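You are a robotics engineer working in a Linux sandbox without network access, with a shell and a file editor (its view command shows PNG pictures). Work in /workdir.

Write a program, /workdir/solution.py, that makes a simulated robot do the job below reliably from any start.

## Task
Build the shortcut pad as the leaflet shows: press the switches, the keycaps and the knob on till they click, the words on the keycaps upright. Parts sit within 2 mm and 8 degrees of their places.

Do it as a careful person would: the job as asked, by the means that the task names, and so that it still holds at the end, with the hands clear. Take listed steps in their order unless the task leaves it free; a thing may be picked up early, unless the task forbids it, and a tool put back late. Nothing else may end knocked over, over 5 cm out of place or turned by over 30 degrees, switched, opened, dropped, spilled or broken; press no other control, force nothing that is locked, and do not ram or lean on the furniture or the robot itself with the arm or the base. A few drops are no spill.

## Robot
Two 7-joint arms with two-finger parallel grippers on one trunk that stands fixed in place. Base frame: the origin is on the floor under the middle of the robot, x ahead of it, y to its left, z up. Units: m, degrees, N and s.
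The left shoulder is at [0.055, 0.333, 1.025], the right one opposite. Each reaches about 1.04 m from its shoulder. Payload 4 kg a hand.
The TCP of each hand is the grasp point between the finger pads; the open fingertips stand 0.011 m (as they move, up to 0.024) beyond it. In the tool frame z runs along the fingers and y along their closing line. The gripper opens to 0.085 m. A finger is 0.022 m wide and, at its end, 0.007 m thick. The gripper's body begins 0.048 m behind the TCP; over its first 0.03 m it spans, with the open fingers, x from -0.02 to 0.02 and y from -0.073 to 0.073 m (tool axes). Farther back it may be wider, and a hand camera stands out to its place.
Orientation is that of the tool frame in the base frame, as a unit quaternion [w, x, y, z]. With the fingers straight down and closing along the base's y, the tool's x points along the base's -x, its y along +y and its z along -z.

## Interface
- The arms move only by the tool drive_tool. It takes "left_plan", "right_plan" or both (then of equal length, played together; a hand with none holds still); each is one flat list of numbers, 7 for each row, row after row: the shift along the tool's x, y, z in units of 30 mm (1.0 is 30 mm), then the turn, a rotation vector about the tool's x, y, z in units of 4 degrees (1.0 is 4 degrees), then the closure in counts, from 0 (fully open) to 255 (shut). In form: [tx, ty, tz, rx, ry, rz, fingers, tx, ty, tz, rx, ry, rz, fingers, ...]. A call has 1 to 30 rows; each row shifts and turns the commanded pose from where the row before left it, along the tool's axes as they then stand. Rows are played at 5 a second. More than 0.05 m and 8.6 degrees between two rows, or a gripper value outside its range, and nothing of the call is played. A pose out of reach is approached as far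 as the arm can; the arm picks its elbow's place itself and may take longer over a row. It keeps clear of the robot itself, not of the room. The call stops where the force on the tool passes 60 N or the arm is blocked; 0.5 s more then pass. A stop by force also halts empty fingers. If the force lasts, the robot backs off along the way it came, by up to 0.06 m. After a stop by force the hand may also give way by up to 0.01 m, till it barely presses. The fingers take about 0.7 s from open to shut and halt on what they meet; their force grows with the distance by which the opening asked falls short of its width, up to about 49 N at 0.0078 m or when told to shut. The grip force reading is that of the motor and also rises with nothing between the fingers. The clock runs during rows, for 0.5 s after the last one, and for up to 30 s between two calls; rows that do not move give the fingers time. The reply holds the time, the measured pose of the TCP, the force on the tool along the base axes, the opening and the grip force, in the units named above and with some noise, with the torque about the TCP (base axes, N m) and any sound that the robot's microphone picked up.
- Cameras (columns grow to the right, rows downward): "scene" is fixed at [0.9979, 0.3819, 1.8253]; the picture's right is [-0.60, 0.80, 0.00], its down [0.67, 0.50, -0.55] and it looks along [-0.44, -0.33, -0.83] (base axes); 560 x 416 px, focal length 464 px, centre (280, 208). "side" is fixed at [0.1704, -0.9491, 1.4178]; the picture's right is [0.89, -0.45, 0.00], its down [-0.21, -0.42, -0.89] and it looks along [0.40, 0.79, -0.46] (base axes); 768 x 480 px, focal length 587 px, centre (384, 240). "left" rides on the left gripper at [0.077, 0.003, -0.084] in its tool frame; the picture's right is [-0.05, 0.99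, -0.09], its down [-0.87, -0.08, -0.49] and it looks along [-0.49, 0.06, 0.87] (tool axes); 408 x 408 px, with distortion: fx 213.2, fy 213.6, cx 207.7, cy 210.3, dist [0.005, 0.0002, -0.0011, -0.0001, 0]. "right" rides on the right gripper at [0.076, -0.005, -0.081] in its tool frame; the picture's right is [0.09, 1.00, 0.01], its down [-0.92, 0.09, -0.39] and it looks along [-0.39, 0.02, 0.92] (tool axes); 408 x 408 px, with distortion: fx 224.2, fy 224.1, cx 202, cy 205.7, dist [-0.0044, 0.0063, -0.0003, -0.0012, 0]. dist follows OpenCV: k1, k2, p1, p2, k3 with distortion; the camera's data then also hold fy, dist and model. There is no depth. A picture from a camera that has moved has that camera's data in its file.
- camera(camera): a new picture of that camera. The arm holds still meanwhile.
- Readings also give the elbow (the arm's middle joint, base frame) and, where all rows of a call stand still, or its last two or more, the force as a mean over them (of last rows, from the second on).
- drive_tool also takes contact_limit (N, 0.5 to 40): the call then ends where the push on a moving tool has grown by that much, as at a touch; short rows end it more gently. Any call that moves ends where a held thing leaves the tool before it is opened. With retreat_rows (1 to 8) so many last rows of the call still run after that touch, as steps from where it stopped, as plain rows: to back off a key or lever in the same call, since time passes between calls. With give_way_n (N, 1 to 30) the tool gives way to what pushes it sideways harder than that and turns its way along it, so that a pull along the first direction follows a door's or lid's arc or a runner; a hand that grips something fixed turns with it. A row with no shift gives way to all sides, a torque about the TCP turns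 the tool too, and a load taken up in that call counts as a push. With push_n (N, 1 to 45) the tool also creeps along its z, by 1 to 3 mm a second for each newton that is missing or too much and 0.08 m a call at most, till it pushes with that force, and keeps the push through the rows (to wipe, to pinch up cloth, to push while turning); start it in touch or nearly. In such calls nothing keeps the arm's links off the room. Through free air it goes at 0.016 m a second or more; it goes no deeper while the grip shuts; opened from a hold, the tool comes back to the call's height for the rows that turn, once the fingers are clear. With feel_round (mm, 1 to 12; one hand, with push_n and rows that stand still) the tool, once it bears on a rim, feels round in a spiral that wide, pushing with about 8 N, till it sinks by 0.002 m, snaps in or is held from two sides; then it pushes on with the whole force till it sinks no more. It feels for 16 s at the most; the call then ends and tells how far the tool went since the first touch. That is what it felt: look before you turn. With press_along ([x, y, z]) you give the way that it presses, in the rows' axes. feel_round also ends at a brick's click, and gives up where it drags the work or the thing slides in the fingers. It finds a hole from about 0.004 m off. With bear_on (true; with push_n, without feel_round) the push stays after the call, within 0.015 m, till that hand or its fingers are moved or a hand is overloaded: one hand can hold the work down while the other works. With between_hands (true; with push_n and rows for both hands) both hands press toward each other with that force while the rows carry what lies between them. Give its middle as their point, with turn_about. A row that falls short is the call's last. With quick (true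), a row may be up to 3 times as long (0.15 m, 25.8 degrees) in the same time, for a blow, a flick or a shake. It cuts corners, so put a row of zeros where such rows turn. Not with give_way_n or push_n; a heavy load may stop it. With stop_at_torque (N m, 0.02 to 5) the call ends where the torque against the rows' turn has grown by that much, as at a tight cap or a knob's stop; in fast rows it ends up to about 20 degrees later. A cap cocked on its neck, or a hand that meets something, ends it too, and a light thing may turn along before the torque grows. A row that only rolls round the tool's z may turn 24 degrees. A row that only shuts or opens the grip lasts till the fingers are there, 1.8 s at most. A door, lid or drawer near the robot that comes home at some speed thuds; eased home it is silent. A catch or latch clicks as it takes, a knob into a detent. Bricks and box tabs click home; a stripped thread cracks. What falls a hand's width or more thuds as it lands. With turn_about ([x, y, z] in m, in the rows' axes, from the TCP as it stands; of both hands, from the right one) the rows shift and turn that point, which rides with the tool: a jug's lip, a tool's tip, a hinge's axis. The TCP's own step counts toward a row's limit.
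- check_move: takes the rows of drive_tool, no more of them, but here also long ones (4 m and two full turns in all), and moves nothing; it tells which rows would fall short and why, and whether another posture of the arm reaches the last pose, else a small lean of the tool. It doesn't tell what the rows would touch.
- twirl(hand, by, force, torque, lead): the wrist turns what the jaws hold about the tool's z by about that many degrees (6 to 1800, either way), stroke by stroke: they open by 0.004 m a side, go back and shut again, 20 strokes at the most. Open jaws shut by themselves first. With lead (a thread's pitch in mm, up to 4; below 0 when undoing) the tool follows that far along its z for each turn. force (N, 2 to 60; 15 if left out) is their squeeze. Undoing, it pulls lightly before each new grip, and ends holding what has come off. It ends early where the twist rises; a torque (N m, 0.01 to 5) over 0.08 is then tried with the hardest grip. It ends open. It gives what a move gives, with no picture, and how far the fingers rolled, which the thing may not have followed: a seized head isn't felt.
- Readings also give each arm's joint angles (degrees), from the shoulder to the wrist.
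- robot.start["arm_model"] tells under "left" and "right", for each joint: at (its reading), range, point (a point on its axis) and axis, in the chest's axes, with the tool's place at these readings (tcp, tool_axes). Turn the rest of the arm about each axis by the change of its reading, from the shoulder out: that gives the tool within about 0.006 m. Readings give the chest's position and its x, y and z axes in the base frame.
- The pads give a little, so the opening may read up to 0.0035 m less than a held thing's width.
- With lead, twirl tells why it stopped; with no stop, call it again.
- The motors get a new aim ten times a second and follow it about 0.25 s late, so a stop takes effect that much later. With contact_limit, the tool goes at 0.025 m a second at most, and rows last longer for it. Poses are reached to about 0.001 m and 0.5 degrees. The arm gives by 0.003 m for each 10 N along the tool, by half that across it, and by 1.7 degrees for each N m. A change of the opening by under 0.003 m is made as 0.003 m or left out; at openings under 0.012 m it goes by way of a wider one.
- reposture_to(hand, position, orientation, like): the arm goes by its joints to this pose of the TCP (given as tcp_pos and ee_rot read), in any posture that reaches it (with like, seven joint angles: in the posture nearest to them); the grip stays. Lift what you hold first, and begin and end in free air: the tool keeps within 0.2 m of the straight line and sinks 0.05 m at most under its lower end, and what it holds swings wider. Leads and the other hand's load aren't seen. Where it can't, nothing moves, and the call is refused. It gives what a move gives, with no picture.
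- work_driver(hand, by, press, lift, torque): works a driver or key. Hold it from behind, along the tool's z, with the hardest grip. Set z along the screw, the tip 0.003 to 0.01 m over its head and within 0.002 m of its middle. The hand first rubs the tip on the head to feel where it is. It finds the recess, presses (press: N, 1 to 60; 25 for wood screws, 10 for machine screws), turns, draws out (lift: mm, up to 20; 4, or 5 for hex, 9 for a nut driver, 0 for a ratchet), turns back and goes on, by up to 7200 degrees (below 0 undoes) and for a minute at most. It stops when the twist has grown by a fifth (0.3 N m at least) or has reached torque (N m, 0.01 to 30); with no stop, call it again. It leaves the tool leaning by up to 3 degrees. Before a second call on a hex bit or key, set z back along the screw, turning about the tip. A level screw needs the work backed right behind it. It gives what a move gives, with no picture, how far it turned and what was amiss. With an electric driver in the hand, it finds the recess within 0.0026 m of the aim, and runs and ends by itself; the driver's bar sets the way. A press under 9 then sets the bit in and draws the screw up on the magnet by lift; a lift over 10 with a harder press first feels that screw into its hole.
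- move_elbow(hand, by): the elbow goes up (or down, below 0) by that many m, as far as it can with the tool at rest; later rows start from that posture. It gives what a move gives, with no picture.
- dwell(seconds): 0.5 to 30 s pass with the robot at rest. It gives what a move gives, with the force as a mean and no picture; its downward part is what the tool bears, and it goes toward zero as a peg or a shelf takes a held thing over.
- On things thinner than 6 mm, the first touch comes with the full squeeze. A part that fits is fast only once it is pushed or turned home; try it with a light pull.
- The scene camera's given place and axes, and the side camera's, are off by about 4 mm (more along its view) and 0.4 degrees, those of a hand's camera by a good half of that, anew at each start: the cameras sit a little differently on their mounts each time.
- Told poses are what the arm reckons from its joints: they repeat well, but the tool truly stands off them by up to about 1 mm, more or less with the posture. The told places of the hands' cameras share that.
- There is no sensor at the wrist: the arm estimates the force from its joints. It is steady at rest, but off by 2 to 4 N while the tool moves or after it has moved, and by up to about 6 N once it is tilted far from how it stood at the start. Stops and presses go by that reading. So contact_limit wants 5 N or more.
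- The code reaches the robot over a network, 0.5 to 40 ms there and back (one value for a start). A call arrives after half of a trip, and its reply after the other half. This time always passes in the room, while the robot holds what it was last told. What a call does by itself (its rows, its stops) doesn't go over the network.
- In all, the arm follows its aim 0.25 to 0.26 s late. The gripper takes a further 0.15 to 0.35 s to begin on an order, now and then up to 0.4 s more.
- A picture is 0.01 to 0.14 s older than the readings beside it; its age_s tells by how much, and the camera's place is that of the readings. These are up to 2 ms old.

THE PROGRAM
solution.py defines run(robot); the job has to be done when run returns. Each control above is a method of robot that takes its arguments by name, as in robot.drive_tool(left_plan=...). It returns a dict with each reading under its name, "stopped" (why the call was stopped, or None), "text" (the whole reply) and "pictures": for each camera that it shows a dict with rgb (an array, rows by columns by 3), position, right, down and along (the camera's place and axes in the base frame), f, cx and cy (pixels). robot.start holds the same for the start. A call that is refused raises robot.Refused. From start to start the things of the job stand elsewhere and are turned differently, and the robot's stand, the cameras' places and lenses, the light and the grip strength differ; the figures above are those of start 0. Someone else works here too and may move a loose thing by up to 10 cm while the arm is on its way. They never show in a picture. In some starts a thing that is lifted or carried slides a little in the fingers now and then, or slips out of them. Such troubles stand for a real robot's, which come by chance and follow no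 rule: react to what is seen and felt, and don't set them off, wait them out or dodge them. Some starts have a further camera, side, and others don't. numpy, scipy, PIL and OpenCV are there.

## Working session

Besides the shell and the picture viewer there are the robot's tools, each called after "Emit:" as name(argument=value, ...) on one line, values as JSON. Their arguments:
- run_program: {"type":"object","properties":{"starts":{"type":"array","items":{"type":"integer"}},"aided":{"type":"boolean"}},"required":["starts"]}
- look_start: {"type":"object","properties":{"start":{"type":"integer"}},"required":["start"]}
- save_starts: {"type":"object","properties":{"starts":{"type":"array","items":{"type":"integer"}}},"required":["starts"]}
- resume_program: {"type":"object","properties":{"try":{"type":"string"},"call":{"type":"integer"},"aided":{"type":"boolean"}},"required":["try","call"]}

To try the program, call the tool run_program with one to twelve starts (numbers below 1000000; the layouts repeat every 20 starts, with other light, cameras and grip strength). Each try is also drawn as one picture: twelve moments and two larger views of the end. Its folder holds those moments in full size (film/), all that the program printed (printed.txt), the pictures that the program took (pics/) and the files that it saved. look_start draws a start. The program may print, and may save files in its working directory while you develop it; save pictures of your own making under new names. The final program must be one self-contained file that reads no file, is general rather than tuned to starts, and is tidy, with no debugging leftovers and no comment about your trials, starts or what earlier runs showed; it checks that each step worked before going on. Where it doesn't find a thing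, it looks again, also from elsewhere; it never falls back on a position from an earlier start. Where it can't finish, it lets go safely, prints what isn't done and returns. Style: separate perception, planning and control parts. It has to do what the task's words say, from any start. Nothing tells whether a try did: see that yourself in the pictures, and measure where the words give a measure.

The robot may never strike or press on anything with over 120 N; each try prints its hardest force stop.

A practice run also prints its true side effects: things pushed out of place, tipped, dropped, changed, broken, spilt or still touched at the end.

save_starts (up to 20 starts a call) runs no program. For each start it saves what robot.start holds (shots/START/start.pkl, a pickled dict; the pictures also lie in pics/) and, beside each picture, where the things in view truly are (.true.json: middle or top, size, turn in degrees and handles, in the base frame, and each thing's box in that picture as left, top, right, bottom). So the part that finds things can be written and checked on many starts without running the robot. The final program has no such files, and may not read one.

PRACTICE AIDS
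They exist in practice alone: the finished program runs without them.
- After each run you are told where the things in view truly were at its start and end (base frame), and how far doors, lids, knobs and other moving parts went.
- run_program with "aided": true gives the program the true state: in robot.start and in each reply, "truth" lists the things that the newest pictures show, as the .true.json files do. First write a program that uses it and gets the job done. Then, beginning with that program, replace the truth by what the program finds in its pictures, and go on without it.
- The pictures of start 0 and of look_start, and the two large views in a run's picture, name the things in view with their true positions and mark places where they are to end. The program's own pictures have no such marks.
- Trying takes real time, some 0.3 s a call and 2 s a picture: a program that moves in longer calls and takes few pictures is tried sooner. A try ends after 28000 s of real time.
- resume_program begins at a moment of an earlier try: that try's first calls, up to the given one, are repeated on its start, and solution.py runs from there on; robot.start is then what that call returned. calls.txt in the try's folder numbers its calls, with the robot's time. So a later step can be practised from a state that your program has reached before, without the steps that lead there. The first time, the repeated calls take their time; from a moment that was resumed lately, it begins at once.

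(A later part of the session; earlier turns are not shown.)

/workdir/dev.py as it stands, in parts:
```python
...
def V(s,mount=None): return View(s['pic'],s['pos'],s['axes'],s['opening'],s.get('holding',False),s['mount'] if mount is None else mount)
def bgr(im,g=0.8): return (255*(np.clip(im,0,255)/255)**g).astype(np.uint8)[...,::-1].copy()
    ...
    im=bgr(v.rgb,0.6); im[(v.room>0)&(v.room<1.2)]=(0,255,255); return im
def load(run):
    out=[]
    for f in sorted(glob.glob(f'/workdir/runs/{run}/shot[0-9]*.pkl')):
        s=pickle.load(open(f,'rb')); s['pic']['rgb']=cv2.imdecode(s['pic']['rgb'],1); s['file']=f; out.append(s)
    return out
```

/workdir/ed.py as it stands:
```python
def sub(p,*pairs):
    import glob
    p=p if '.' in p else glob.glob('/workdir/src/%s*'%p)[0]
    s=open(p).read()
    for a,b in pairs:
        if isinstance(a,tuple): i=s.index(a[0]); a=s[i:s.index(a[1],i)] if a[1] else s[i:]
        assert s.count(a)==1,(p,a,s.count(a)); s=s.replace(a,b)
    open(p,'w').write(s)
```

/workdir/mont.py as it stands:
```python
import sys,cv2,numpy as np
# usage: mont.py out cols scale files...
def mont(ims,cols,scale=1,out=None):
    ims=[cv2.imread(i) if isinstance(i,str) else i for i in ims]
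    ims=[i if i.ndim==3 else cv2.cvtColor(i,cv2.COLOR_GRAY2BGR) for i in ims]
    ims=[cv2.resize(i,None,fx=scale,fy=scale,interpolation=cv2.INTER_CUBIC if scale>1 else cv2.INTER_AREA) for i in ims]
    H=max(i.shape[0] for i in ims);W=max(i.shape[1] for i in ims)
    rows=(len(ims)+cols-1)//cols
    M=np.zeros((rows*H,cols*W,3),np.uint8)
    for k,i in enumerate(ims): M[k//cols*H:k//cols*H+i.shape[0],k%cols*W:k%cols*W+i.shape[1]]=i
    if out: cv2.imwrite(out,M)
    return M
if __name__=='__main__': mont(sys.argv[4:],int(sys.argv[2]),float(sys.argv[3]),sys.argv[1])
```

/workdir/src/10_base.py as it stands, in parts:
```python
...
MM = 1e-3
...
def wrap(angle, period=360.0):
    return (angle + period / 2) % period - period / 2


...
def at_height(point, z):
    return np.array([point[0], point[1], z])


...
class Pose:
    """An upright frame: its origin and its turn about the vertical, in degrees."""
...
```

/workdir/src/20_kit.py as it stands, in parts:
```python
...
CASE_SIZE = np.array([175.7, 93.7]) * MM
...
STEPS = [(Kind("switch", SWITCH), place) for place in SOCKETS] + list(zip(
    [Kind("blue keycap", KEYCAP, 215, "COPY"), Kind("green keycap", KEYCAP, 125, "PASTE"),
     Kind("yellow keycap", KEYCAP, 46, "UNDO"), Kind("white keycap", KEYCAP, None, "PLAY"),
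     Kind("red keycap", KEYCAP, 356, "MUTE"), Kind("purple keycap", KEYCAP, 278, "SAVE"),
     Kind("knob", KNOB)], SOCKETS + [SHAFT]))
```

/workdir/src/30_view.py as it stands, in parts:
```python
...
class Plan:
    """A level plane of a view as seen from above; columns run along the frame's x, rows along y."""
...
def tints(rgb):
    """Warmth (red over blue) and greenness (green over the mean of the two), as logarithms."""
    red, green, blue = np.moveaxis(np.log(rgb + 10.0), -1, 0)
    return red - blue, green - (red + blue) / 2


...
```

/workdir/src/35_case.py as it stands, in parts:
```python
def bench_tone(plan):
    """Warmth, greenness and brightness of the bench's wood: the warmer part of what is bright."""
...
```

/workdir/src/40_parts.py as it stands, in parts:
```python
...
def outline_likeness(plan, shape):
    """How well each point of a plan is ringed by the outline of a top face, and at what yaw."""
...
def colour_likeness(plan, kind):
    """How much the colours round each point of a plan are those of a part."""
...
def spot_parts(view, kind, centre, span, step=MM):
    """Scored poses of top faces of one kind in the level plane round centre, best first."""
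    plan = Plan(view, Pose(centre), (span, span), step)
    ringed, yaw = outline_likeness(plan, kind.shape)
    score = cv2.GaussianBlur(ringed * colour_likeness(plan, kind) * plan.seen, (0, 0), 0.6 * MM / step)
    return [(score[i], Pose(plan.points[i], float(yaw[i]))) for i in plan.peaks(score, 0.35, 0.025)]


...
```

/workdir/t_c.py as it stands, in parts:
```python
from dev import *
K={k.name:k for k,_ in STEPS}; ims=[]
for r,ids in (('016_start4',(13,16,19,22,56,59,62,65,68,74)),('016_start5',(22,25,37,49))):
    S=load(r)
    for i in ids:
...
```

View /workdir/pics/a.png

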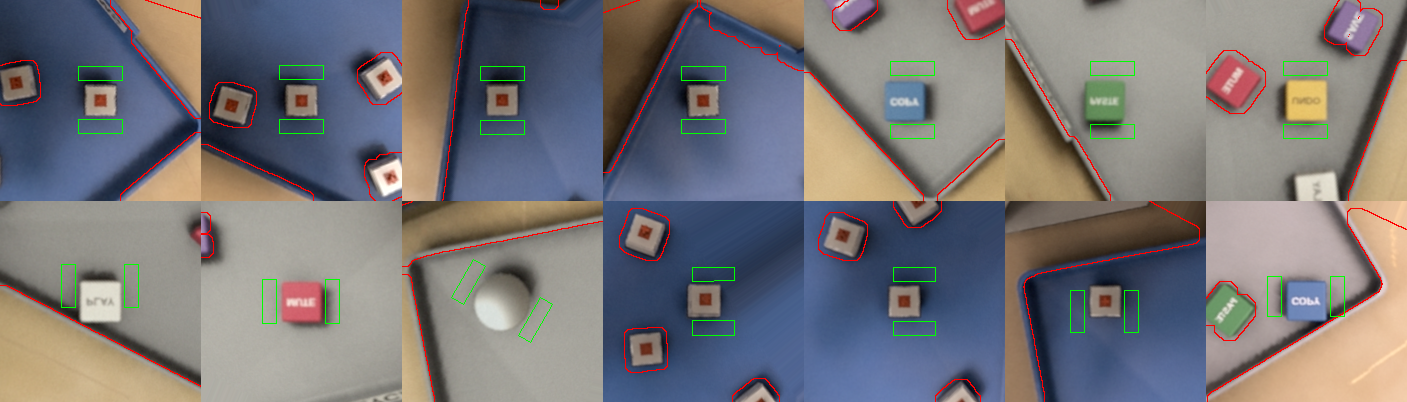

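Emit:
run_program(starts=[2,3,11,12,15,18], aided=true)

```text
start 2: the program ran to its end; ended at 531 s after 360 calls; force stops 0; side effects: none; picture: runs/017_start2/film.png
truly, at the start (base frame, m): shortcut pad case middle [0.627, 0.136, 0.869], turned -76.0 degrees; key switch middle [0.705, -0.019, 0.865], turned -82.0 degrees; key switch middle [0.712, -0.07, 0.865], turned -82.0 degrees; key switch middle [0.72, -0.122, 0.865], turned -82.0 degrees; key switch middle [0.658, -0.026, 0.865], turned -82.0 degrees; key switch middle [0.665, -0.077, 0.865], turned -82.0 degrees; key switch middle [0.672, -0.129, 0.865], turned -82.0 degrees; blue keycap middle [0.566, 0.397, 0.862], turned -76.0 degrees; green keycap middle [0.602, 0.457, 0.862], turned -76.0 degrees; yellow keycap middle [0.579, 0.35, 0.862], turned -76.0 degrees; white keycap middle [0.626, 0.362, 0.862], turned -76.0 degrees; red keycap middle [0.614, 0.409, 0.862], turned -76.0 degrees; purple keycap middle [0.554, 0.445, 0.862], turned -76.0 degrees; volume knob middle [0.618, 0.304, 0.865], turned -76.0 degrees; switch tray middle [0.691, -0.074, 0.868], turned -82.0 degrees; keycap tray middle [0.6, 0.375, 0.868], turned -76.0 degrees
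truly, at the end (base frame, m): shortcut pad case middle [0.629, 0.136, 0.869], turned -76.0 degrees; key switch middle [0.633, 0.199, 0.876], turned -76.0 degrees; key switch middle [0.651, 0.127, 0.876], turned -76.0 degrees; key switch middle [0.597, 0.19, 0.876], turned -76.0 degrees; key switch middle [0.642, 0.163, 0.876], turned -76.0 degrees; key switch middle [0.606, 0.154, 0.876], turned -76.0 degrees; key switch middle [0.615, 0.118, 0.876], turned -76.0 degrees; blue keycap middle [0.633, 0.199, 0.886], turned -76.0 degrees; green keycap middle [0.642, 0.163, 0.886], turned -76.0 degrees; yellow keycap middle [0.651, 0.127, 0.886], turned -76.0 degrees; white keycap middle [0.597, 0.19, 0.886], turned -76.0 degrees; red keycap middle [0.606, 0.154, 0.886], turned -76.0 degrees; purple keycap middle [0.615, 0.118, 0.886], turned -76.0 degrees; volume knob middle [0.644, 0.078, 0.883], turned -62.0 degrees; keycap tray middle [0.6, 0.375, 0.868], turned -76.0 degrees

start 3: the program ran to its end; ended at 540 s after 357 calls; force stops 0; side effects: none; picture: runs/017_start3/film.png
truly, at the start (base frame, m): shortcut pad case middle [0.63, -0.137, 0.875], turned -92.0 degrees; key switch middle [0.648, -0.351, 0.872], turned -150.0 degrees; key switch middle [0.639, -0.387, 0.872], turned 34.0 degrees; key switch middle [0.589, -0.43, 0.872], turned -5.0 degrees; key switch middle [0.613, -0.321, 0.872], turned 80.0 degrees; key switch middle [0.589, -0.366, 0.872], turned 48.0 degrees; key switch middle [0.543, -0.398, 0.872], turned -145.0 degrees; blue keycap middle [0.726, 0.174, 0.869], turned -29.0 degrees; green keycap middle [0.661, 0.127, 0.869], turned 46.0 degrees; yellow keycap middle [0.674, 0.082, 0.869], turned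 32.0 degrees; white keycap middle [0.714, 0.122, 0.869], turned -67.0 degrees; red keycap middle [0.671, 0.183, 0.869], turned 5.0 degrees; purple keycap middle [0.724, 0.089, 0.869], turned 107.0 degrees; volume knob middle [0.671, 0.015, 0.872], turned -144.0 degrees; keycap tray middle [0.694, 0.085, 0.875], turned -97.0 degrees; switch tray middle [0.612, -0.369, 0.875], turned -123.0 degrees
truly, at the end (base frame, m): shortcut pad case middle [0.633, -0.138, 0.875], turned -91.0 degrees; key switch middle [0.615, -0.115, 0.882], turned 179.0 degrees; key switch middle [0.652, -0.115, 0.882], turned -1.0 degrees; key switch middle [0.614, -0.152, 0.882], turned -91.0 degrees; key switch middle [0.616, -0.078, 0.882], turned 89.0 degrees; key switch middle [0.651, -0.152, 0.882], turned 89.0 degrees; key switch middle [0.653, -0.078, 0.882], turned -91.0 degrees; blue keycap middle [0.653, -0.078, 0.892], turned -91.0 degrees; green keycap middle [0.652, -0.115, 0.892], turned -91.0 degrees; yellow keycap middle [0.651, -0.152, 0.892], turned -91.0 degrees; white keycap middle [0.616, -0.078, 0.892], turned -91.0 degrees; red keycap middle [0.615, -0.115, 0.892], turned -91.0 degrees; purple keycap middle [0.614, -0.152, 0.892], turned -90.0 degrees; volume knob middle [0.632, -0.198, 0.89], turned -173.0 degrees; switch tray middle [0.612, -0.369, 0.875], turned -123.0 degrees; shortcut pad leaflet middle [0.552, -0.712, 0.983], turned -98.0 degrees

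start 11: the program ran to its end; ended at 1636 s after 1089 calls; force stops 0; side effects: none; picture: runs/017_start11/film.png
truly, at the start (base frame, m): shortcut pad case middle [0.667, -0.127, 0.881], turned -112.0 degrees; key switch middle [0.619, -0.3, 0.878], turned 119.0 degrees; key switch middle [0.629, -0.337, 0.878], turned -145.0 degrees; key switch middle [0.606, -0.375, 0.878], turned -115.0 degrees; key switch middle [0.581, -0.291, 0.878], turned 74.0 degrees; key switch middle [0.571, -0.34, 0.878], turned -4.0 degrees; key switch middle [0.57, -0.371, 0.878], turned -103.0 degrees; blue keycap middle [0.632, 0.158, 0.874], turned 116.0 degrees; green keycap middle [0.629, 0.237, 0.874], turned 144.0 degrees; yellow keycap middle [0.579, 0.246, 0.874], turned -167.0 degrees; white keycap middle [0.664, 0.119, 0.874], turned 149.0 degrees; red keycap middle [0.598, 0.097, 0.874], turned -41.0 degrees; purple keycap middle [0.58, 0.17, 0.874], turned -97.0 degrees; volume knob middle [0.641, 0.082, 0.877], turned 72.0 degrees; keycap tray middle [0.626, 0.139, 0.879], turned -78.0 degrees; switch tray middle [0.6, -0.333, 0.881], turned -107.0 degrees
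truly, at the end (base frame, m): shortcut pad case middle [0.667, -0.128, 0.881], turned -113.0 degrees; key switch middle [0.708, -0.079, 0.888], turned 157.0 degrees; key switch middle [0.693, -0.113, 0.888], turned 157.0 degrees; key switch middle [0.659, -0.099, 0.888], turned -113.0 degrees; key switch middle [0.673, -0.065, 0.888], turned 157.0 degrees; key switch middle [0.679, -0.148, 0.888], turned -113.0 degrees; key switch middle [0.645, -0.133, 0.888], turned 157.0 degrees; blue keycap middle [0.708, -0.079, 0.898], turned -112.0 degrees; green keycap middle [0.693, -0.113, 0.898], turned -113.0 degrees; yellow keycap middle [0.679, -0.148, 0.898], turned -112.0 degrees; white keycap middle [0.673, -0.065, 0.898], turned -113.0 degrees; red keycap middle [0.659, -0.099, 0.898], turned -112.0 degrees; purple keycap middle [0.58, 0.17, 0.874], turned -97.0 degrees; volume knob middle [0.641, 0.082, 0.877], turned 72.0 degrees; shortcut pad leaflet middle [0.554, -0.646, 0.992], turned -94.0 degrees; switch tray middle [0.6, -0.333, 0.881], turned -107.0 degrees

start 12: the program ran to its end; ended at 1339 s after 981 calls; force stops 0; side effects: none; picture: runs/017_start12/film.png
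truly, at the start (base frame, m): shortcut pad case middle [0.57, -0.243, 0.884], turned -130.0 degrees; key switch middle [0.556, -0.41, 0.881], turned 57.0 degrees; key switch middle [0.526, -0.433, 0.881], turned 7.0 degrees; key switch middle [0.499, -0.495, 0.881], turned 11.0 degrees; key switch middle [0.526, -0.378, 0.881], turned 152.0 degrees; key switch middle [0.485, -0.396, 0.881], turned -122.0 degrees; key switch middle [0.442, -0.483, 0.881], turned 1.0 degrees; blue keycap middle [0.597, -0.005, 0.877], turned 134.0 degrees; green keycap middle [0.659, 0.037, 0.877], turned -32.0 degrees; yellow keycap middle [0.65, 0.076, 0.877], turned 127.0 degrees; white keycap middle [0.612, 0.038, 0.877], turned -35.0 degrees; red keycap middle [0.603, 0.115, 0.877], turned -56.0 degrees; purple keycap middle [0.636, -0.014, 0.877], turned -67.0 degrees; volume knob middle [0.608, -0.063, 0.88], turned 102.0 degrees; keycap tray middle [0.625, 0.021, 0.882], turned -96.0 degrees; switch tray middle [0.505, -0.436, 0.884], turned -117.0 degrees
truly, at the end (base frame, m): shortcut pad case middle [0.57, -0.246, 0.884], turned -131.0 degrees; key switch middle [0.599, -0.241, 0.891], turned 139.0 degrees; key switch middle [0.624, -0.213, 0.891], turned 49.0 degrees; key switch middle [0.572, -0.216, 0.891], turned -42.0 degrees; key switch middle [0.575, -0.269, 0.891], turned 139.0 degrees; key switch middle [0.596, -0.189, 0.891], turned -41.0 degrees; key switch middle [0.547, -0.244, 0.891], turned -43.0 degrees; blue keycap middle [0.573, -0.239, 0.894], turned 18.0 degrees; green keycap middle [0.659, 0.037, 0.877], turned -32.0 degrees; yellow keycap middle [0.65, 0.076, 0.877], turned 127.0 degrees; white keycap middle [0.612, 0.038, 0.877], turned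 -35.0 degrees; red keycap middle [0.603, 0.115, 0.877], turned -56.0 degrees; purple keycap middle [0.636, -0.014, 0.877], turned -67.0 degrees; volume knob middle [0.608, -0.063, 0.88], turned 102.0 degrees; switch tray middle [0.506, -0.436, 0.884], turned -116.0 degrees; rechargeable battery middle [0.617, -0.491, 0.893], turned -72.0 degrees

start 15: the program ran to its end; ended at 618 s after 434 calls; force stops 0; side effects: none; picture: runs/017_start15/film.png
truly, at the start (base frame, m): shortcut pad case middle [0.613, -0.202, 0.88], turned -118.0 degrees; key switch middle [0.565, -0.384, 0.877], turned 168.0 degrees; key switch middle [0.591, -0.421, 0.877], turned -69.0 degrees; key switch middle [0.543, -0.469, 0.877], turned -42.0 degrees; key switch middle [0.511, -0.363, 0.877], turned -40.0 degrees; key switch middle [0.529, -0.392, 0.877], turned -54.0 degrees; key switch middle [0.494, -0.451, 0.877], turned 115.0 degrees; blue keycap middle [0.662, 0.094, 0.874], turned 11.0 degrees; green keycap middle [0.624, 0.084, 0.874], turned 13.0 degrees; yellow keycap middle [0.672, 0.044, 0.874], turned -84.0 degrees; white keycap middle [0.607, 0.011, 0.874], turned -160.0 degrees; red keycap middle [0.644, 0.128, 0.874], turned -149.0 degrees; purple keycap middle [0.642, 0.022, 0.874], turned 30.0 degrees; volume knob middle [0.6, -0.041, 0.877], turned 149.0 degrees; switch tray middle [0.552, -0.414, 0.88], turned -106.0 degrees; keycap tray middle [0.635, 0.037, 0.879], turned -114.0 degrees
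truly, at the end (base frame, m): shortcut pad case middle [0.612, -0.203, 0.88], turned -118.0 degrees; key switch middle [0.64, -0.192, 0.887], turned 152.0 degrees; key switch middle [0.657, -0.159, 0.887], turned -118.0 degrees; key switch middle [0.624, -0.142, 0.887], turned -28.0 degrees; key switch middle [0.607, -0.174, 0.887], turned -28.0 degrees; key switch middle [0.622, -0.224, 0.887], turned -28.0 degrees; key switch middle [0.59, -0.207, 0.887], turned 62.0 degrees; blue keycap middle [0.657, -0.159, 0.898], turned -119.0 degrees; green keycap middle [0.64, -0.192, 0.898], turned -118.0 degrees; yellow keycap middle [0.622, -0.224, 0.898], turned -118.0 degrees; white keycap middle [0.624, -0.142, 0.898], turned -118.0 degrees; red keycap middle [0.607, -0.174, 0.898], turned -118.0 degrees; purple keycap middle [0.59, -0.207, 0.898], turned -118.0 degrees; volume knob middle [0.584, -0.256, 0.895], turned 61.0 degrees; switch tray middle [0.552, -0.414, 0.88], turned -106.0 degrees; shortcut pad leaflet middle [0.472, -0.74, 1.003], turned -103.0 degrees

start 18: the program ran to its end; ended at 1592 s after 1065 calls; force stops 0; side effects: none; picture: runs/017_start18/film.png
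truly, at the start (base frame, m): shortcut pad case middle [0.544, -0.004, 0.867], turned -76.0 degrees; key switch middle [0.613, -0.16, 0.864], turned -133.0 degrees; key switch middle [0.624, -0.195, 0.864], turned -11.0 degrees; key switch middle [0.634, -0.25, 0.864], turned -87.0 degrees; key switch middle [0.561, -0.168, 0.864], turned 82.0 degrees; key switch middle [0.545, -0.201, 0.864], turned 25.0 degrees; key switch middle [0.576, -0.258, 0.864], turned -157.0 degrees; blue keycap middle [0.471, 0.267, 0.861], turned -123.0 degrees; green keycap middle [0.537, 0.343, 0.861], turned 124.0 degrees; yellow keycap middle [0.489, 0.313, 0.861], turned -57.0 degrees; white keycap middle [0.541, 0.285, 0.861], turned -171.0 degrees; red keycap middle [0.537, 0.245, 0.861], turned 111.0 degrees; purple keycap middle [0.475, 0.22, 0.861], turned -54.0 degrees; volume knob middle [0.509, 0.171, 0.864], turned -45.0 degrees; keycap tray middle [0.512, 0.254, 0.866], turned -85.0 degrees; sleeved wire on its holder middle [0.691, 0.194, 0.861], turned -34.0 degrees
truly, at the end (base frame, m): shortcut pad case middle [0.639, 0.001, 0.867], turned -78.0 degrees; key switch middle [0.652, 0.027, 0.874], turned -77.0 degrees; key switch middle [0.66, -0.009, 0.874], turned 12.0 degrees; key switch middle [0.644, 0.063, 0.874], turned -78.0 degrees; key switch middle [0.608, 0.055, 0.874], turned 12.0 degrees; key switch middle [0.616, 0.019, 0.874], turned 12.0 degrees; key switch middle [0.624, -0.017, 0.874], turned -168.0 degrees; blue keycap middle [0.644, 0.063, 0.885], turned -78.0 degrees; green keycap middle [0.652, 0.027, 0.885], turned -77.0 degrees; yellow keycap middle [0.66, -0.009, 0.885], turned -78.0 degrees; white keycap middle [0.608, 0.055, 0.885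], turned -78.0 degrees; red keycap middle [0.616, 0.019, 0.885], turned -77.0 degrees; purple keycap middle [0.475, 0.22, 0.861], turned -54.0 degrees; volume knob middle [0.509, 0.171, 0.864], turned -45.0 degrees; shortcut pad leaflet middle [0.641, -0.551, 0.987], turned -79.0 degrees; keycap tray middle [0.512, 0.254, 0.866], turned -85.0 degrees
```

```bash
cd /workdir && cat > lg.py <<'E'
import sys,re,glob
# compact log: only steps that were not plain, or all with -a
for d in sorted(glob.glob('/workdir/runs/'+sys.argv[1])):
    t=[l.strip() for l in open(d+'/printed.txt') if l.strip()]; steps=[[]]
    for l in t:
        if l.startswith(('STEP','END')): steps.append([])
        steps[-1].append(l)
    plain=[]; odd=[]
    for s in steps:
        j=' '.join(s)
        if not s: continue
        pl=[l.split() for l in s if l.startswith('plan')]
        if s[0].startswith('STEP'): plain.append(''.join(p[1]+(p[3] if p[3]!='0' else '')+('>' if 'SHELF' in p else '') for p in pl)+'f'*len(re.findall(r' F\d',j)))
        if s[0].startswith('END'): plain.append(s[0])
        elif re.search('TROUBLE|nothing|Trace|!!|reach|thud|ALERT',j) or j.count('press 7')-j.count('SHELF')-j.count('] [')>1: odd.append(s)
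    print('==',d[-12:],' '.join(plain)[:300])
    n=int(sys.argv[2]) if len(sys.argv)>2 else 14
    for s in odd if n else []:
        s=[re.sub(r'stopped in row \d+ \(\w+ hand\): |the (left|right) went: \[.*?\]|heard: |pitch |press ','',l)[:130] for l in s if not re.match(r'[a-z ]+: ',l)]
        print('  ',' ; '.join(s[:n]).replace(', ',','),'...' if len(s)>n else '')
E
python3 lg.py '017*' 16
```

```text
== /017_start11 R8f R Rf Rf R16 R-8f L16 L16 L23 L16L8 R8R8  END pics 348 real 2170
   STEP yellow keycap #39 t345 ; nothing at [0.666 0.118 0.88 ] #39 ; plan L 23 turn 270 seat floor 4.5 hind 1.2 off 4 ; held [-7.9 28.7] 0.02 ; 7  [-0.0,-0.0,9.1] snap 
   STEP white keycap #42 t380 ; plan L 16 turn 270 seat floor 4.5 hind 0.1 off 0 ; TROUBLE #42 t400 the fingers got no good grip ; plan L 8 turn 270 seat floor 4.5 hind 0.7 off 8 ; held [ 6.8 29.3] 0.02 ; 7  [0.3,-0.2,9.7] ; 20  [0.1,-0.3,8.6] snap 
   STEP purple keycap #49 t478 ; survey left False ; survey right False ; survey left True ; survey right True ; TROUBLE #72 t575 the purple keycap is not to be found ; nothing at [ 0.626 -0.372  0.885] #73 ; survey left False ; survey right False ; survey left True ; survey right True ; TROUBLE #97 t670 the purple keycap is not to be found ; nothing at [ 0.627 -0.371  0.885] #98 ; survey left False ; survey right False ; survey left True ...
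== /017_start12 Rf R Rf R R-23 R-23 RRRff END pics 327 real 1748
   STEP blue keycap #23 t242 ; survey left False ; 7  [99.8,-8.0,4.3] ; fit_case #28 [569.1,-246.0,887.5,-130.6,100.0,-2.4,-3.1,-0.3,-0.1,0.2,-0.2] [1.   0.   0.94 1.   1.   1.  ] ; plan R 0 turn 0 seat floor 4.5 hind 0.0 off 0 ; plan R 0 turn 0 seat floor 4.5 hind 0.0 off 0 ; held [-0.7 28.4] 0.02 ; 7  [-0.4,-0.4,12.0] ; 10 F3 [2.3,-0.9,12.4]  sank ; 7  [0.2,0.3,12.0] ; 10 F3 [-3.0,2.8,11.9]  sank ; 7  [-144.7,-152.8,-13.0] ; plan R 0 turn 0 seat floor 4.5 hind 0.0 off 0 ; held [-0.5 27.8] 0.02 ; TROUBLE #40 t389 the part slipped out of the fingers ; >> t389 the held thing left the tool ...
== /017_start15 R Rf Rf R-16 RRf R-8 R23R23 R8 R8 R R16 R8 R END pics 77 real 859
   STEP switch #19 t161 ; plan R 0 turn 270 seat floor 4.5 hind 1.4 off 8 ; TROUBLE #19 t175 the fingers got no good grip ; nothing at [ 0.511 -0.363  0.88 ] #20 ; nothing at [ 0.518 -0.368  0.884] #21 ; survey right False ; plan R 0 turn 270 seat floor 4.5 hind 0.0 off 0 ; held [-0.4 32.1] 0.0147 ; 7  [-0.1,-0.2,-1.5] ; 10 F3 [0.6,-0.3,-5.2]  snap sank 
== /017_start18 R8 R8f R8 R Rf Rf L L L8 L L  END pics 346 real 2051
   STEP purple keycap #47 t440 ; survey left False ; survey right False ; survey left True ; survey right True ; TROUBLE #70 t527 the purple keycap is not to be found ; nothing at [ 0.495 -0.267  0.871] #71 ; survey left False ; survey right False ; survey left True ; survey right True ; TROUBLE #95 t622 the purple keycap is not to be found ; nothing at [ 0.494 -0.266  0.871] #96 ; survey left False ; survey right False ; survey left True ...
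== s/017_start2 L16L16f L8 R16R16 R16 R8 R8f L L L L L L L END pics 51 real 716
== s/017_start3 Rf R R R Rf R L8 R16R16 R16 L8L8 L8 R-16R-16 R8 END pics 53 real 700
   STEP blue keycap #23 t213 ; nothing at [ 0.738 -0.429  0.874] #23 ; survey left False ; 7  [99.6,-8.0,4.1] ; fit_case #29 [630.6,-136.0,878.1,-91.4,100.0,-1.5,-1.7,0.0,0.2,-0.2,0.1] [0.98 1.   1.   0.99 1.   1.  ] ; plan L 8 turn 270 seat floor 4.5 hind 0.0 off 4 ; held [ 2.9 29.2] 0.02 ; 7  [0.1,0.5,8.5] ; 20  [-0.0,0.7,7.9] snap 
```

```bash
cd /workdir && grep -v '^$' runs/017_start12/printed.txt | sed -n '/STEP blue/,$p' | sed -n '16,32p' | cut -c1-140; python3 - <<'E'
from ed import sub
sub('dev.py',("def load(run):","def load(run,a=0,b=None):"),("shot[0-9]*.pkl')):","shot[0-9]*.pkl'))[a:b]:"))
open('dev.py','a').write("K={k.name:k for k,_ in STEPS}\nnp.set_printoptions(precision=3,suppress=True,linewidth=200,legacy='1.25')\n")
from dev import *
ims=[]
for r,P in (('017_start11',(.58,.17)),('017_start18',(.475,.22))):
    S=load(r,49,53); k=K['purple keycap']
    for s in S:
        v=V(s); c=at_height(P,s['case'][0][2]-.0045); p=Plan(v,Pose(c),(.08,.08),MM); o,_=outline_likeness(p,k.shape); cl=colour_likeness(p,k)
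        print(o[35:46,35:46].max().round(2),cl[40,40].round(2),[(round(a,2),(f.pos-c)[:2]) for a,f in spot_parts(v,k,c,.08)])
        ims.append(cv2.resize(bgr(p.rgb),None,fx=2.2,fy=2.2))
mont(ims,8,1,'pics/a.png')
S=load('017_start12',34,46); print([(s['file'][-7:-4],s['tag']) for s in S])
T=load('017_start15',19,22)
mont([bgr(V(s).rgb)[40:310,60:340] for s in S[1:10]+T],6,.85,'pics/b.png')
mont(['pics/a.png'],1); a=cv2.imread('pics/a.png'); b=cv2.imread('pics/b.png'); cv2.imwrite('pics/a.png',np.vstack([a[:,:1400],b[:,:1400]]))
for s in S[1:9]+T: print(s['file'][-7:-4],[(t['centre'],t['yaw'],t['tilt']) for t in s['truth'] if (t['name']=='blue keycap' if any(s is x for x in S) else t['name']=='key switch' and t['centre'][0]<.53)])
E
```

```text
     >> t389 stopped in row 6 (right hand): the held thing left the tool
blue keycap: the part slipped out of the fingers
   nothing at [ 0.597 -0.004  0.883] #41
   nothing at [ 0.587 -0.246  0.888] #42
   survey left False
   nothing at [ 0.573 -0.238  0.899] #49
   survey right False
   nothing at [ 0.573 -0.239  0.899] #56
   nothing at [ 0.579 -0.255  0.899] #57
   survey left True
   nothing at [ 0.574 -0.238  0.899] #64
   survey right True
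   nothing at [ 0.573 -0.239  0.899] #71
   nothing at [ 0.579 -0.255  0.899] #72
  TROUBLE #72 t493 the blue keycap is not to be found
blue keycap: the blue keycap is not to be found
   nothing at [ 0.501 -0.251  0.888] #73
0.73 0.0 []
0.62 0.0 []
0.52 0.0 []
0.14 0.0 []
0.79 0.0 []
0.84 0.0 []
0.85 0.05 []
0.85 0.07 []
[('034', 'survey'), ('035', 'inspect'), ('036', 'inspect'), ('037', 'measure_case'), ('038', 'measure_case'), ('039', 'inspect'), ('040', 'measure_case'), ('041', 'inspect'), ('042', 'inspect'), ('043', 'survey'), ('044', 'survey'), ('045', 'survey')]
035 [([0.597, -0.005, 0.877], 134.0, 0)]
036 [([0.597, -0.005, 0.877], 134.0, 0)]
037 [([0.499, -0.329, 0.927], -131.0, 0)]
038 [([0.497, -0.328, 0.927], -130.0, 0)]
039 [([0.597, -0.005, 0.877], 135.0, 0)]
040 [([0.497, -0.33, 0.928], -130.0, 0)]
041 [([0.573, -0.239, 0.894], 18.0, 180)]
042 [([0.573, -0.239, 0.894], 18.0, 180)]
019 [([0.511, -0.363, 0.877], -40.0, 0), ([0.494, -0.451, 0.877], 115.0, 0)]
020 [([0.494, -0.451, 0.877], 115.0, 0)]
021 [([0.494, -0.451, 0.877], 115.0, 0)]
```

View /workdir/pics/a.png

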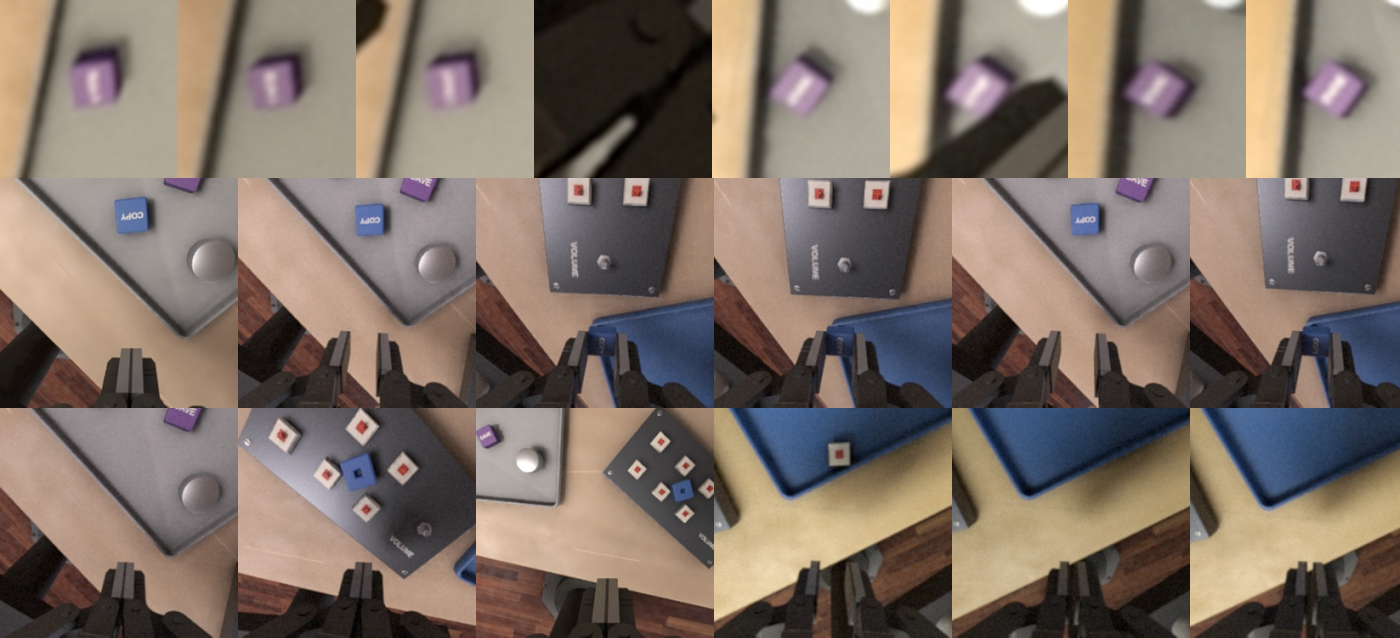

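```bash
cd /workdir
python3 - <<'E'
from dev import *
for r in ('017_start12','017_start11','017_start18','017_start3','017_start15','017_start2'):
    o=[]
    for s in load(r,0,60):
        if s['holding']:
            T=[t for t in s['truth'] if 'centre' in t and np.linalg.norm(s['pos']-t['centre'])<.035]
            if T: t=T[0]; e=((at_height(t['centre'],t['foot_top_z'][0])-s['pos'])@s['axes']-s['foot'])/MM; o.append('%s:%.1f,%.1f,%d'%(s['file'][-6:-4],e[0],e[2],t['tilt']))
    print(r,*o)
import collections; H=collections.defaultdict(list)
for r in sorted(glob.glob('runs/01[4-7]*')):
    S=load(r[5:],0,56)
    for side in('left','right'):
        C=[s for s in S if s['tag']=='calibrate' and s['side']==side]
        if len(C)<5: continue
        c=C[-2]; v=V(c); case=Pose(*c['case']); w=bench_tone(Plan(v,case,(.24,.16),3*MM)); pl=[np.median(x) for x in tints(np.array([Plan(V(x),case,.8*CASE_SIZE,3*MM).rgb for x in C[-2:]]))]
        seen=set()
        for s in S:
            if s['side']!=side or not(s['tag']=='survey' or s.get('what')=='survey'): continue
            for t in s['truth']:
                if t['name'].endswith('keycap') and t['name'] not in seen:
                    p=Plan(V(s),Pose(at_height(t['centre'],t['foot_top_z'][1]),t['yaw']),(.014,.014),MM)
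                    if not p.seen.all(): continue
                    seen.add(t['name']); col=np.median(p.rgb[abs(p.y)>.004],0)+5; row=[]
                    for a,b in((0,0),(w[0]-.55,w[1]-.07),(pl[0]+.05,pl[1]),((w[0]-.55+pl[0]+.05)/2,(w[1]-.07+pl[1])/2)):
                        h,sa,_=cv2.cvtColor((col*np.exp([-a/2,-b,a/2]))[None,None].astype(np.float32),cv2.COLOR_RGB2HSV)[0,0]; row+=[wrap(h-(K[t['name']].hue or 0)),100*sa]
                    H[t['name']].append(row)
for n,a in H.items(): print(n[:5],len(a),np.min(a,0).round(),np.max(a,0).round())
E
```

```text
017_start12 12:0.3,-0.1,0 14:-0.5,-0.0,0 16:-0.1,0.1,0 18:-0.6,0.1,0 20:-0.3,-0.1,0 22:-1.1,0.4,1 37:0.6,2.5,0 38:0.1,3.2,0 40:-0.2,2.6,0
017_start11 12:-0.8,2.0,0 14:-1.1,-0.0,0 16:-0.0,-0.2,0 18:0.2,-0.8,0 20:-0.6,-0.7,0 22:0.2,1.5,0 36:-0.5,0.5,0 38:-0.3,0.8,1 41:-0.2,0.4,0 45:0.0,0.4,0 48:-0.3,0.5,0
017_start18 14:0.4,0.3,0 16:0.4,-0.1,0 18:0.5,-0.1,0 20:-0.5,1.3,0 22:-0.3,-0.0,0 24:-0.3,1.5,0 38:-0.2,0.2,0 40:-0.2,-0.1,0 42:0.2,0.4,0 44:0.2,0.3,0 46:-0.4,0.5,0
017_start3 12:0.4,-0.5,0 14:0.5,-1.1,0 16:0.4,-1.0,0 18:0.3,-0.8,0 20:0.4,-1.1,0 22:0.1,-0.7,0 37:0.1,-1.2,0 40:-0.6,-1.5,1 42:0.5,-0.9,0 45:0.9,-1.2,0 47:-0.6,-1.2,0 50:-1.1,-0.2,0 52:0.6,-0.6,1
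017_start15 12:-0.4,-1.0,0 14:0.3,-0.6,0 16:0.0,-0.9,0 18:-0.9,-0.2,0 29:-0.1,0.2,0 55:-0.6,0.0,0
017_start2 19:0.1,-0.1,0 21:0.0,0.0,0 24:0.2,-0.0,0 26:-0.2,-0.1,0 28:0.3,-0.6,0 30:0.8,0.1,0 38:0.4,-0.3,0 40:1.0,-0.0,0 42:0.5,-0.1,0 44:0.6,-0.0,0 46:0.6,-0.2,0 48:0.9,-0.3,0 50:0.6,-0.7,0
blue  15 [-3. 31. -1. 32. -3. 34. -2. 34.] [13. 55. 10. 62.  7. 59.  7. 61.]
white 14 [ -11.    0. -135.    2. -145.    2. -141.    1.] [135.  21.  93.  21. 146.  11.  96.  14.]
purpl 13 [ -9.  20.  -8.  23. -12.  22.  -7.  23.] [32. 38. 26. 39. -0. 40.  8. 40.]
green 14 [-21.  25. -18.  20. -11.  24. -15.  22.] [-0. 45. 10. 47.  7. 47.  8. 47.]
yello 14 [-8. 43. -8. 43. -4. 43. -6. 43.] [14. 83. 17. 80. 20. 81. 18. 81.]
red k 14 [-2. 43. -3. 46. -5. 43. -4. 45.] [18. 79. 17. 75. 17. 77. 17. 76.]
```

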